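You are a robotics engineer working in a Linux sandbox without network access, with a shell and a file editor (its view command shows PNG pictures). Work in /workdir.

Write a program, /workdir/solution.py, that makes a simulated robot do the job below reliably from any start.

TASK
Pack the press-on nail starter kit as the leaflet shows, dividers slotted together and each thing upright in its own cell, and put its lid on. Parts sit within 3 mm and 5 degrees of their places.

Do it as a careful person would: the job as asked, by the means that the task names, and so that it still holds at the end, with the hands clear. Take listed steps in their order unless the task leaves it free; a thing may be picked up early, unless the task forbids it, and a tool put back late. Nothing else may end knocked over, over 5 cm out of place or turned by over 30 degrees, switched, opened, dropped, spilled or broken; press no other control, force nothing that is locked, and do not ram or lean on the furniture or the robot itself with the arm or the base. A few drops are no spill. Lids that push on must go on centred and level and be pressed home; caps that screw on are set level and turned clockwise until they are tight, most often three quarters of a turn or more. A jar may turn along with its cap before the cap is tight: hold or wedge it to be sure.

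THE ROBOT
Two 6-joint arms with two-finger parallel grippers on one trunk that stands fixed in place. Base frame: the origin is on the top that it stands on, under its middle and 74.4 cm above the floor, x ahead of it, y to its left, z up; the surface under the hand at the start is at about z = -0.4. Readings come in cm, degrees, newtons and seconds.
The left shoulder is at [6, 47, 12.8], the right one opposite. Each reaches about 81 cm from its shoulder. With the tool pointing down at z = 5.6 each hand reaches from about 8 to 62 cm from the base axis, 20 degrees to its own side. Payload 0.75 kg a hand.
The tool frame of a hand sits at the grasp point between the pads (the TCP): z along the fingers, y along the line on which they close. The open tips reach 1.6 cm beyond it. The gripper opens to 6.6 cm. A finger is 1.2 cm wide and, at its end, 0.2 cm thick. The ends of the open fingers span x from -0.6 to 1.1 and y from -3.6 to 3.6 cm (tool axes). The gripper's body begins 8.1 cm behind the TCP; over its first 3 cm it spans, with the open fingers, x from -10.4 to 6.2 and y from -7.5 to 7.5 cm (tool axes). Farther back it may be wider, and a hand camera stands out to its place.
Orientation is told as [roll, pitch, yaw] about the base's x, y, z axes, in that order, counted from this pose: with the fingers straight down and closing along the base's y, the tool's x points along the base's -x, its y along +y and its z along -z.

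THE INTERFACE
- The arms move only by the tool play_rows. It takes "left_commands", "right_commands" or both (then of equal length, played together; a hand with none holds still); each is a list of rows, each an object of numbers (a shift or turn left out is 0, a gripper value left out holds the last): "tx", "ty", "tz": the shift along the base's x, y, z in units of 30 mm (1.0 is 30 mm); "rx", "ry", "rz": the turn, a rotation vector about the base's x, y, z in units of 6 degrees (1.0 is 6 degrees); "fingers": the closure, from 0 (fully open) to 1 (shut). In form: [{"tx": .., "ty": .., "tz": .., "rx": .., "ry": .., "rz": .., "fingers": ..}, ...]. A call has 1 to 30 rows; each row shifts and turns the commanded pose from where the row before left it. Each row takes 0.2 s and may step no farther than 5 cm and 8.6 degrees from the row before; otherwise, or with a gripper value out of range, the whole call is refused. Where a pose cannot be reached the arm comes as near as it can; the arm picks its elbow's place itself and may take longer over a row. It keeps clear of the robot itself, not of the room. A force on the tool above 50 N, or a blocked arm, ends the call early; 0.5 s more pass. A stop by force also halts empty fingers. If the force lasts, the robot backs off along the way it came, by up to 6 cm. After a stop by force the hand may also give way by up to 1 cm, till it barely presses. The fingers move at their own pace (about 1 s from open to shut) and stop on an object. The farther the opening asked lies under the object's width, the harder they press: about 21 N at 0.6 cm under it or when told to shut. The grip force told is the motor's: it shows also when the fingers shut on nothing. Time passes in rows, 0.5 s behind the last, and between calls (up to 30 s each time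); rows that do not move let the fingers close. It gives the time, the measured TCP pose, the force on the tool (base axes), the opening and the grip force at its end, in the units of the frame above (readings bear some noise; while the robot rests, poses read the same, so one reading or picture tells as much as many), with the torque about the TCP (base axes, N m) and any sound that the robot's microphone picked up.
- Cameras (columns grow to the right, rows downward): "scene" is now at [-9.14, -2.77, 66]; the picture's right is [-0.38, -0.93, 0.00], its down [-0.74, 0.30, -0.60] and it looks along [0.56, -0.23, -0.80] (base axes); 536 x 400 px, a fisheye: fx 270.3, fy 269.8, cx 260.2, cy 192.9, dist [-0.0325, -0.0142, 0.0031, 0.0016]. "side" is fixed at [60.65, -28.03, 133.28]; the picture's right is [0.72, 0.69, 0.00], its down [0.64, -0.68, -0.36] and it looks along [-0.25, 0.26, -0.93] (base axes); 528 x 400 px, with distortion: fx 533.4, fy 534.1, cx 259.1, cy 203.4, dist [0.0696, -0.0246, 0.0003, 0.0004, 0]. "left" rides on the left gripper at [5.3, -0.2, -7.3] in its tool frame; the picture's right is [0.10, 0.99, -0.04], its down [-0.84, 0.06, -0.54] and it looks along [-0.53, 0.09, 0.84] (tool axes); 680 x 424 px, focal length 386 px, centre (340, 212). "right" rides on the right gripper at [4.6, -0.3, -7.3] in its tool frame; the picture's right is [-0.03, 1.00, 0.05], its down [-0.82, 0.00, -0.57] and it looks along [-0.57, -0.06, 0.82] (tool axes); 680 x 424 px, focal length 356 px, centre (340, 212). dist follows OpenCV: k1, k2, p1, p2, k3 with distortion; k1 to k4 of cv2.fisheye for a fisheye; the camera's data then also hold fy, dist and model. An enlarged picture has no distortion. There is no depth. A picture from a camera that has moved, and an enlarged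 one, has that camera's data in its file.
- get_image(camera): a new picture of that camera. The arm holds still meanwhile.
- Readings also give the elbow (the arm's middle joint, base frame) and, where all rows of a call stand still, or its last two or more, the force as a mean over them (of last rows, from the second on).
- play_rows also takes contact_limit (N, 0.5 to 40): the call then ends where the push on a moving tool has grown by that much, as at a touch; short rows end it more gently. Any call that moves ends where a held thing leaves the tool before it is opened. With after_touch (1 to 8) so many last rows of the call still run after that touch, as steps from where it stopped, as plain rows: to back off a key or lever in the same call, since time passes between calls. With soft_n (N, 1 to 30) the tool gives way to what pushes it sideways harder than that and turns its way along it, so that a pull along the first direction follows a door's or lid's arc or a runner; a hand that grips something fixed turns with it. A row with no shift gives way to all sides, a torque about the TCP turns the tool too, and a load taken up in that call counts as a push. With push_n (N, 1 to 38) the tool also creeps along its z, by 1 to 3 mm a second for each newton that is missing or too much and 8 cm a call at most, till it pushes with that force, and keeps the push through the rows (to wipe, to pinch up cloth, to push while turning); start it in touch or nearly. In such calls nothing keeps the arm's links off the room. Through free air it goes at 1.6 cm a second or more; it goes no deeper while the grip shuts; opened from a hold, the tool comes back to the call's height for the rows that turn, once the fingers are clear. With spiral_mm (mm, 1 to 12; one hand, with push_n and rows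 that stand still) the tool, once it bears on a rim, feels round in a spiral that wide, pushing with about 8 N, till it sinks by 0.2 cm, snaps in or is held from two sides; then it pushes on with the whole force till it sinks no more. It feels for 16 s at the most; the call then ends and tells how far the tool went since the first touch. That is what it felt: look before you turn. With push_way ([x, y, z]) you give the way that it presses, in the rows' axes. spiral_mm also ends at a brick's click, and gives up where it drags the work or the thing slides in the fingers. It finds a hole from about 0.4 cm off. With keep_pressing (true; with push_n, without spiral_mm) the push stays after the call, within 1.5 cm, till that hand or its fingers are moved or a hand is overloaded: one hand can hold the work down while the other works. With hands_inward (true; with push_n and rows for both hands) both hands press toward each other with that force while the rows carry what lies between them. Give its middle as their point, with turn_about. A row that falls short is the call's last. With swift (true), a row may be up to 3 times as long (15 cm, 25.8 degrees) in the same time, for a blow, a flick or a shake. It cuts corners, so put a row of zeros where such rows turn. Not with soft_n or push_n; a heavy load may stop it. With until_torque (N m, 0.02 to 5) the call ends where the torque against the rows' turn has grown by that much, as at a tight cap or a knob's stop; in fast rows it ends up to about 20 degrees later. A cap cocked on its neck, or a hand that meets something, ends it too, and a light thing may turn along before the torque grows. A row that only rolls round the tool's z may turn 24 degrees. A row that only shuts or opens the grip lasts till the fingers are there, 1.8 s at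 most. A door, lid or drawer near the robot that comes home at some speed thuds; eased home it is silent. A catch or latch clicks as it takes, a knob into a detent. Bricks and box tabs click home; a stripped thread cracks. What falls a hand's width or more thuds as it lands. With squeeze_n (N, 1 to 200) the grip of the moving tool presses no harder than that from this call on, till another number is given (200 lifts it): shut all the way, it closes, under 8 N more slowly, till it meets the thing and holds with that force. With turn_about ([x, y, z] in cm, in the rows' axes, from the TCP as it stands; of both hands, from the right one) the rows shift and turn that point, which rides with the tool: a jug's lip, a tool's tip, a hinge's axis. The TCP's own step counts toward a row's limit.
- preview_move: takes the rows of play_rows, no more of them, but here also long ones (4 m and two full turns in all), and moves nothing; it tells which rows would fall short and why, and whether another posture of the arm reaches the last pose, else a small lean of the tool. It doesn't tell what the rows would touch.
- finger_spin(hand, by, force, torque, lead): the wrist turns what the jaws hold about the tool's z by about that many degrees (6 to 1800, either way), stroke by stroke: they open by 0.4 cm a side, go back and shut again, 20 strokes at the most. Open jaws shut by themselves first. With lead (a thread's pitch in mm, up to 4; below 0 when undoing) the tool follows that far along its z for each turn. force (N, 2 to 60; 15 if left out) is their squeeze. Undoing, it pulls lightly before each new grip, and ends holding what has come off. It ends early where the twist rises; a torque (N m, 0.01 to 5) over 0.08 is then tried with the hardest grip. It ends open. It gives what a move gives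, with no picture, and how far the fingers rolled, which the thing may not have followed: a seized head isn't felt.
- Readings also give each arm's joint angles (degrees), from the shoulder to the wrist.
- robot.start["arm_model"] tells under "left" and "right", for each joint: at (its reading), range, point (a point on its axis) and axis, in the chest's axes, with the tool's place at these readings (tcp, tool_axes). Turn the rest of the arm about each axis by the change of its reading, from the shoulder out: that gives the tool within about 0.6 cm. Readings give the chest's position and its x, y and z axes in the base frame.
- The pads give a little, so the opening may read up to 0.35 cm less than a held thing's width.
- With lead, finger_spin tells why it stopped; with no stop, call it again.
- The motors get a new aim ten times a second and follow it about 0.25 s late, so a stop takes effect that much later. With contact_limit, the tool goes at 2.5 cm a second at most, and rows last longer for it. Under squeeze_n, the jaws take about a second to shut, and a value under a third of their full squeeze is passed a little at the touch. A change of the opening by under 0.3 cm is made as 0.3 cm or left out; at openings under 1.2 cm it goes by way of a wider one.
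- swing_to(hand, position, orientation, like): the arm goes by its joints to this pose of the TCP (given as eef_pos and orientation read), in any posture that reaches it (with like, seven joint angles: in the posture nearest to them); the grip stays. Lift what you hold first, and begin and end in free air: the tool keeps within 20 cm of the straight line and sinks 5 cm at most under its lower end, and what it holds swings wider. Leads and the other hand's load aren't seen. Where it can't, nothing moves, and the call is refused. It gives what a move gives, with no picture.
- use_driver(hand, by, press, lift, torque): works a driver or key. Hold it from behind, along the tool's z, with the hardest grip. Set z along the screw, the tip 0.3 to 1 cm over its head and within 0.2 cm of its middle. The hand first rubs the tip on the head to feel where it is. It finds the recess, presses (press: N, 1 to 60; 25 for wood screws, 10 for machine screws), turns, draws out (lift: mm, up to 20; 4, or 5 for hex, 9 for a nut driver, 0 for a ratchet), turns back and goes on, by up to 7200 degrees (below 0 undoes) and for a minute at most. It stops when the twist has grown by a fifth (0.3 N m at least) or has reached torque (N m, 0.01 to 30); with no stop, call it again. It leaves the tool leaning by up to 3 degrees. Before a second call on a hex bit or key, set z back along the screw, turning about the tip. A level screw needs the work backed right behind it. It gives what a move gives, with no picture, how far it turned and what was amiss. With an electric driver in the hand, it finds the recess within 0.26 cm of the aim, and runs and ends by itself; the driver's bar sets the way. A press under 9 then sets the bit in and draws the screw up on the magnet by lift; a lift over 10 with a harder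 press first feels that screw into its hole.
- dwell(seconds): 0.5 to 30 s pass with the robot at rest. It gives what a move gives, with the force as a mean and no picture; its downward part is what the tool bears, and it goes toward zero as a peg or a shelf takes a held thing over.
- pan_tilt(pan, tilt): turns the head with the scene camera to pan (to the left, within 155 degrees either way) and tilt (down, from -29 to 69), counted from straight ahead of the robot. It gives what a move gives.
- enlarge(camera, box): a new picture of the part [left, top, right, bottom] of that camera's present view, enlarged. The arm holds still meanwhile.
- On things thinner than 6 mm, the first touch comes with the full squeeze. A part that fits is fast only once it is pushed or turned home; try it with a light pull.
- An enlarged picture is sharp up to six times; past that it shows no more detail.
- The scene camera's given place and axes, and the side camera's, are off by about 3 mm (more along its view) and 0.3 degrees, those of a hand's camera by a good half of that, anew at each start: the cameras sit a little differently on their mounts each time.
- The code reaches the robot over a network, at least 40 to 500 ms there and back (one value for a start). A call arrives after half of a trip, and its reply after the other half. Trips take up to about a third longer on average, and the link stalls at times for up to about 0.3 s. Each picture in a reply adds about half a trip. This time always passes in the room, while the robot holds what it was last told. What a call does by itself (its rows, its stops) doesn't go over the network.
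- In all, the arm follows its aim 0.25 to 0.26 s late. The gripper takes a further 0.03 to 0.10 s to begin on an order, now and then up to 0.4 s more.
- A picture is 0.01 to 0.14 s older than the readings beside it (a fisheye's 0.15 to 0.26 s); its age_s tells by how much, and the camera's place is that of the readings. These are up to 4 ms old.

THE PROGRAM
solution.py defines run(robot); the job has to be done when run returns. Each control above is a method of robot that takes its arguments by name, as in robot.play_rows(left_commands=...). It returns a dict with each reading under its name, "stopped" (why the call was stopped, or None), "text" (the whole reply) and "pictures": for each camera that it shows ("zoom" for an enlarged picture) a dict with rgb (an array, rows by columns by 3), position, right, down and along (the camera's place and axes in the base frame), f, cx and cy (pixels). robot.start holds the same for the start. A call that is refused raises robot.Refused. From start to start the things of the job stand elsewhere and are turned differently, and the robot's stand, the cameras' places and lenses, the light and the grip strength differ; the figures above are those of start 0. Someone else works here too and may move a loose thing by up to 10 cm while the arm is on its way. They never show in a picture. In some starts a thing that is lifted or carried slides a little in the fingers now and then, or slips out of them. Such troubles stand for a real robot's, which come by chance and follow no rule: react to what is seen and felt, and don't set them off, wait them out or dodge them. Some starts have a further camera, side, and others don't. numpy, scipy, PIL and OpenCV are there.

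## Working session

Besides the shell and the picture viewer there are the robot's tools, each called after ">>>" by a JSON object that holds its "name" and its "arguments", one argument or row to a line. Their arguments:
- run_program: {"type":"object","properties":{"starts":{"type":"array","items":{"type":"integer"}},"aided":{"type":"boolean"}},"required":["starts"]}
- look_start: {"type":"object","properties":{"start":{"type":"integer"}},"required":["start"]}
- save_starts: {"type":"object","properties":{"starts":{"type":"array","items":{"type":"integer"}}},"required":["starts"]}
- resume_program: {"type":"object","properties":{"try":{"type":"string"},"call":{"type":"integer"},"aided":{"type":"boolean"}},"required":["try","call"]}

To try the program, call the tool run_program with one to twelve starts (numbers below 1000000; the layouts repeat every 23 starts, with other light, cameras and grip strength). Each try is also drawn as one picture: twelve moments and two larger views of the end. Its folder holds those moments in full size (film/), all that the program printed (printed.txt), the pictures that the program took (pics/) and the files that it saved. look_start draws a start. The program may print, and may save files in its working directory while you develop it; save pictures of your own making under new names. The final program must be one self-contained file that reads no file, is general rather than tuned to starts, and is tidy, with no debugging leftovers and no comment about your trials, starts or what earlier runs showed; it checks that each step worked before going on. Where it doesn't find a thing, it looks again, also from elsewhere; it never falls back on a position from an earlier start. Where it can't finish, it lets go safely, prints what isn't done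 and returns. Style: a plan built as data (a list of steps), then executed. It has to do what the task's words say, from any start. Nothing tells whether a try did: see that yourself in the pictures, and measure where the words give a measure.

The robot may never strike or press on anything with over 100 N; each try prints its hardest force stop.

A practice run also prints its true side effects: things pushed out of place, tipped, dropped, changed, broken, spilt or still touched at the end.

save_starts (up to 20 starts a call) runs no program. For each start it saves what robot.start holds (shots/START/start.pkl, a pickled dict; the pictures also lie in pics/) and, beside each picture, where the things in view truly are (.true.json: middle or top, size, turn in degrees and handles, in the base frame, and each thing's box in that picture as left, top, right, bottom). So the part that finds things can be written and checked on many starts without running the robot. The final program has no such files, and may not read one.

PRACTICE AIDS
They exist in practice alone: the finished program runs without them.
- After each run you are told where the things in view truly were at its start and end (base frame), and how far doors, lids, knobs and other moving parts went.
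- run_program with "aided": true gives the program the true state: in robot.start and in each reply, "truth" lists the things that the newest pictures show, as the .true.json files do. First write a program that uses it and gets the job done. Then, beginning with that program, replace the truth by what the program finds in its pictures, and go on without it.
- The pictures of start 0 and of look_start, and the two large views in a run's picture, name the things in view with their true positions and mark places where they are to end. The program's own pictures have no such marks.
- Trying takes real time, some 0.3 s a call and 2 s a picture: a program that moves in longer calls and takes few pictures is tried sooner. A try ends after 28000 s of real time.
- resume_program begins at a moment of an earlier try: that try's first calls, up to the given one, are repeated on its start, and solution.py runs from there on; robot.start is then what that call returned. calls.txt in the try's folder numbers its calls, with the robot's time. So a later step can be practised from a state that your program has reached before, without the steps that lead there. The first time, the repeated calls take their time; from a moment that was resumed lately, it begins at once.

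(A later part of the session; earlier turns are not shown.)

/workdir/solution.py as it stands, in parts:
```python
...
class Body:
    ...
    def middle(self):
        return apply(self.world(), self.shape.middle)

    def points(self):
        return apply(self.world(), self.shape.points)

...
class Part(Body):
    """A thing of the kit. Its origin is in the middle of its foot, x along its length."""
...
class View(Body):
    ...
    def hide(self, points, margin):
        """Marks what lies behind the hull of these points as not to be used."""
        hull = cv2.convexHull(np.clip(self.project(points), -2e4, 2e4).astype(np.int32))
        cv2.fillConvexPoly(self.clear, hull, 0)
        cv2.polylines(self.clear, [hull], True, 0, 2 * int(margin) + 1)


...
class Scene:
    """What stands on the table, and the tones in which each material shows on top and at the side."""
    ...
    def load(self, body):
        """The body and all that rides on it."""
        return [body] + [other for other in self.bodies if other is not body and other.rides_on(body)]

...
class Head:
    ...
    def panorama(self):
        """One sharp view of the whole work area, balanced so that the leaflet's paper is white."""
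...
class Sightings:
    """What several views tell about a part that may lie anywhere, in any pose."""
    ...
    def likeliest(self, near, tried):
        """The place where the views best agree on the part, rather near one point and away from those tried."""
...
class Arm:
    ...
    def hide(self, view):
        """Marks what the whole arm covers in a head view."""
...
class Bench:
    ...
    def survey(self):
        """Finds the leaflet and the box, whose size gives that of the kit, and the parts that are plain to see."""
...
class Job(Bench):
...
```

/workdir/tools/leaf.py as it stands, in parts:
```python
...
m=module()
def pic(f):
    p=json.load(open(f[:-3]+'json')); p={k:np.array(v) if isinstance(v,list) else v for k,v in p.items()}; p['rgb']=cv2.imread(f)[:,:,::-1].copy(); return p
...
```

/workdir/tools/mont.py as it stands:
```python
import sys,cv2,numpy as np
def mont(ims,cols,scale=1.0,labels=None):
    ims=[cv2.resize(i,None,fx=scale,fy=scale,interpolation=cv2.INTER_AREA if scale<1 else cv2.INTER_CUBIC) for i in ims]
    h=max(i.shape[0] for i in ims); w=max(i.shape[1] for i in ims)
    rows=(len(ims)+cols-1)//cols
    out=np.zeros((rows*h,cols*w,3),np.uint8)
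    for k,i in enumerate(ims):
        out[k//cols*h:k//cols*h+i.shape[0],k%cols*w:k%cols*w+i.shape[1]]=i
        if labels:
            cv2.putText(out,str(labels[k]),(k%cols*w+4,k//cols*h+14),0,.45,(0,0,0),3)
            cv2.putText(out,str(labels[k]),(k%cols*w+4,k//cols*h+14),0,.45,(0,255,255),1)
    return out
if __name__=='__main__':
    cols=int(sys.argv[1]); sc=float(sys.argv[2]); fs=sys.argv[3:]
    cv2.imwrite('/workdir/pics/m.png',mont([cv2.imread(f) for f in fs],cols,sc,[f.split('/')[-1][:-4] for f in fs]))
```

View /workdir/pics/m.png

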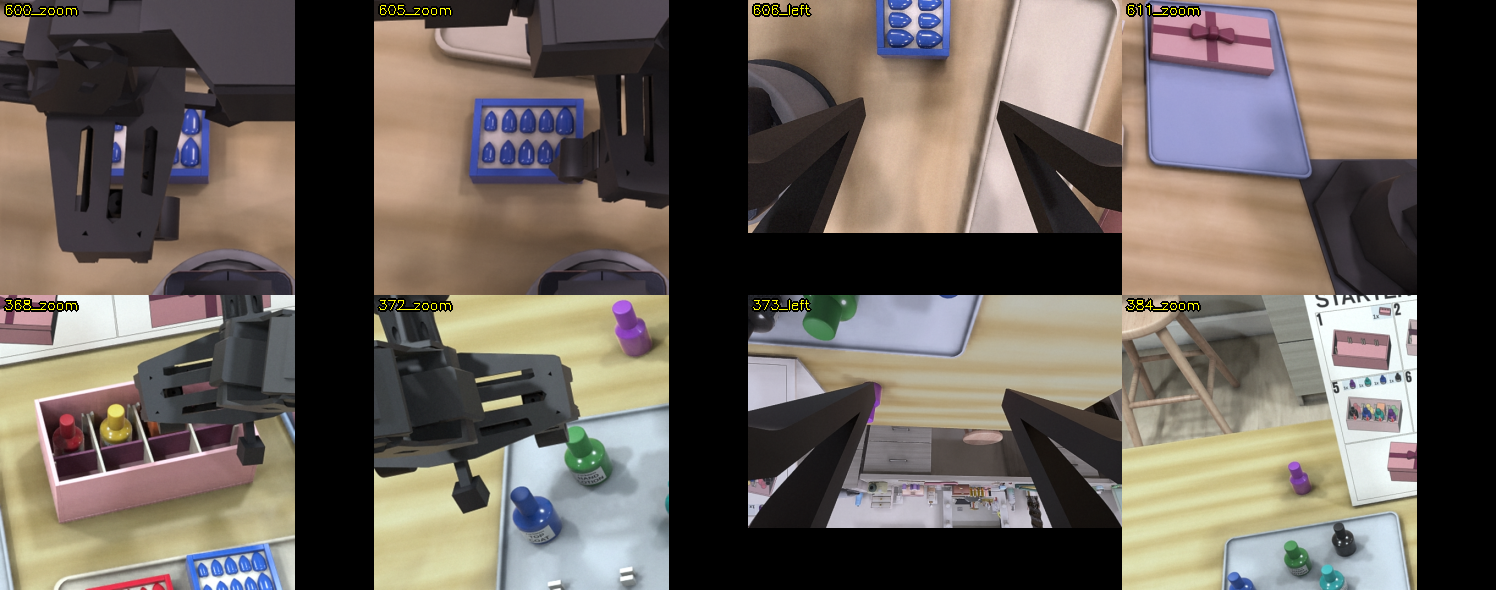

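```bash
cd /workdir && cat > /tmp/t171.py <<'EOF'
import sys; sys.path.insert(0,'/workdir/tools')
from leaf import *
d='runs/035_start171'
Z=sorted(glob.glob(d+'/pics/*_zoom.png'),key=lambda f:int(os.path.basename(f).split('_')[0]))
K=[(lambda j:(j['f'],j['cx'],j['cy']))(json.load(open(f[:-3]+'json'))) for f in Z]
F=[f for i,k in enumerate(K) if k==K[0] for f in Z[i:i+7]]
R=types.SimpleNamespace(pan_tilt=lambda **k:0,get_image=lambda **k:{'pictures':{'scene':pic(d+'/pics/002_scene.png')}},enlarge=lambda **k:{'pictures':{'zoom':pic(F.pop(0))}})
job=m.Job.__new__(m.Job); job.robot=R; job.scene=m.Scene(); job.arms=[]; job.parts={n:m.Part(n,1.0 if n=='leaflet' else .96) for n in m.KINDS}
job.survey(); V=[job.last_in_order]
while F: V.append(job.head.panorama())
print([v.rgb.shape for v in V])
p=job.parts['remover']; job.scene.bodies.remove(p); V[-2].hide(p.points(),1)
print('likeliest place',m.Sightings(job.scene,p,V[-1],V[-2]).likeliest(p.middle(),[]),'true [34.9 22.9 1.4]')
EOF
python3 /tmp/t171.py; cmp solution.py runs/036_start196/solution.py && echo "solution.py is the file that was tried"; grep -n "#" solution.py | grep -iv "# ------" | grep -i "start\|trial\|try\b\|run\b\|debug"; grep -c "" solution.py
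```

```text
[(846, 1251, 3), (846, 1251, 3), (846, 1251, 3), (846, 1251, 3), (846, 1251, 3)]
likeliest place [34.3 25.   0. ] true [34.9 22.9 1.4]
solution.py is the file that was tried
2141
```

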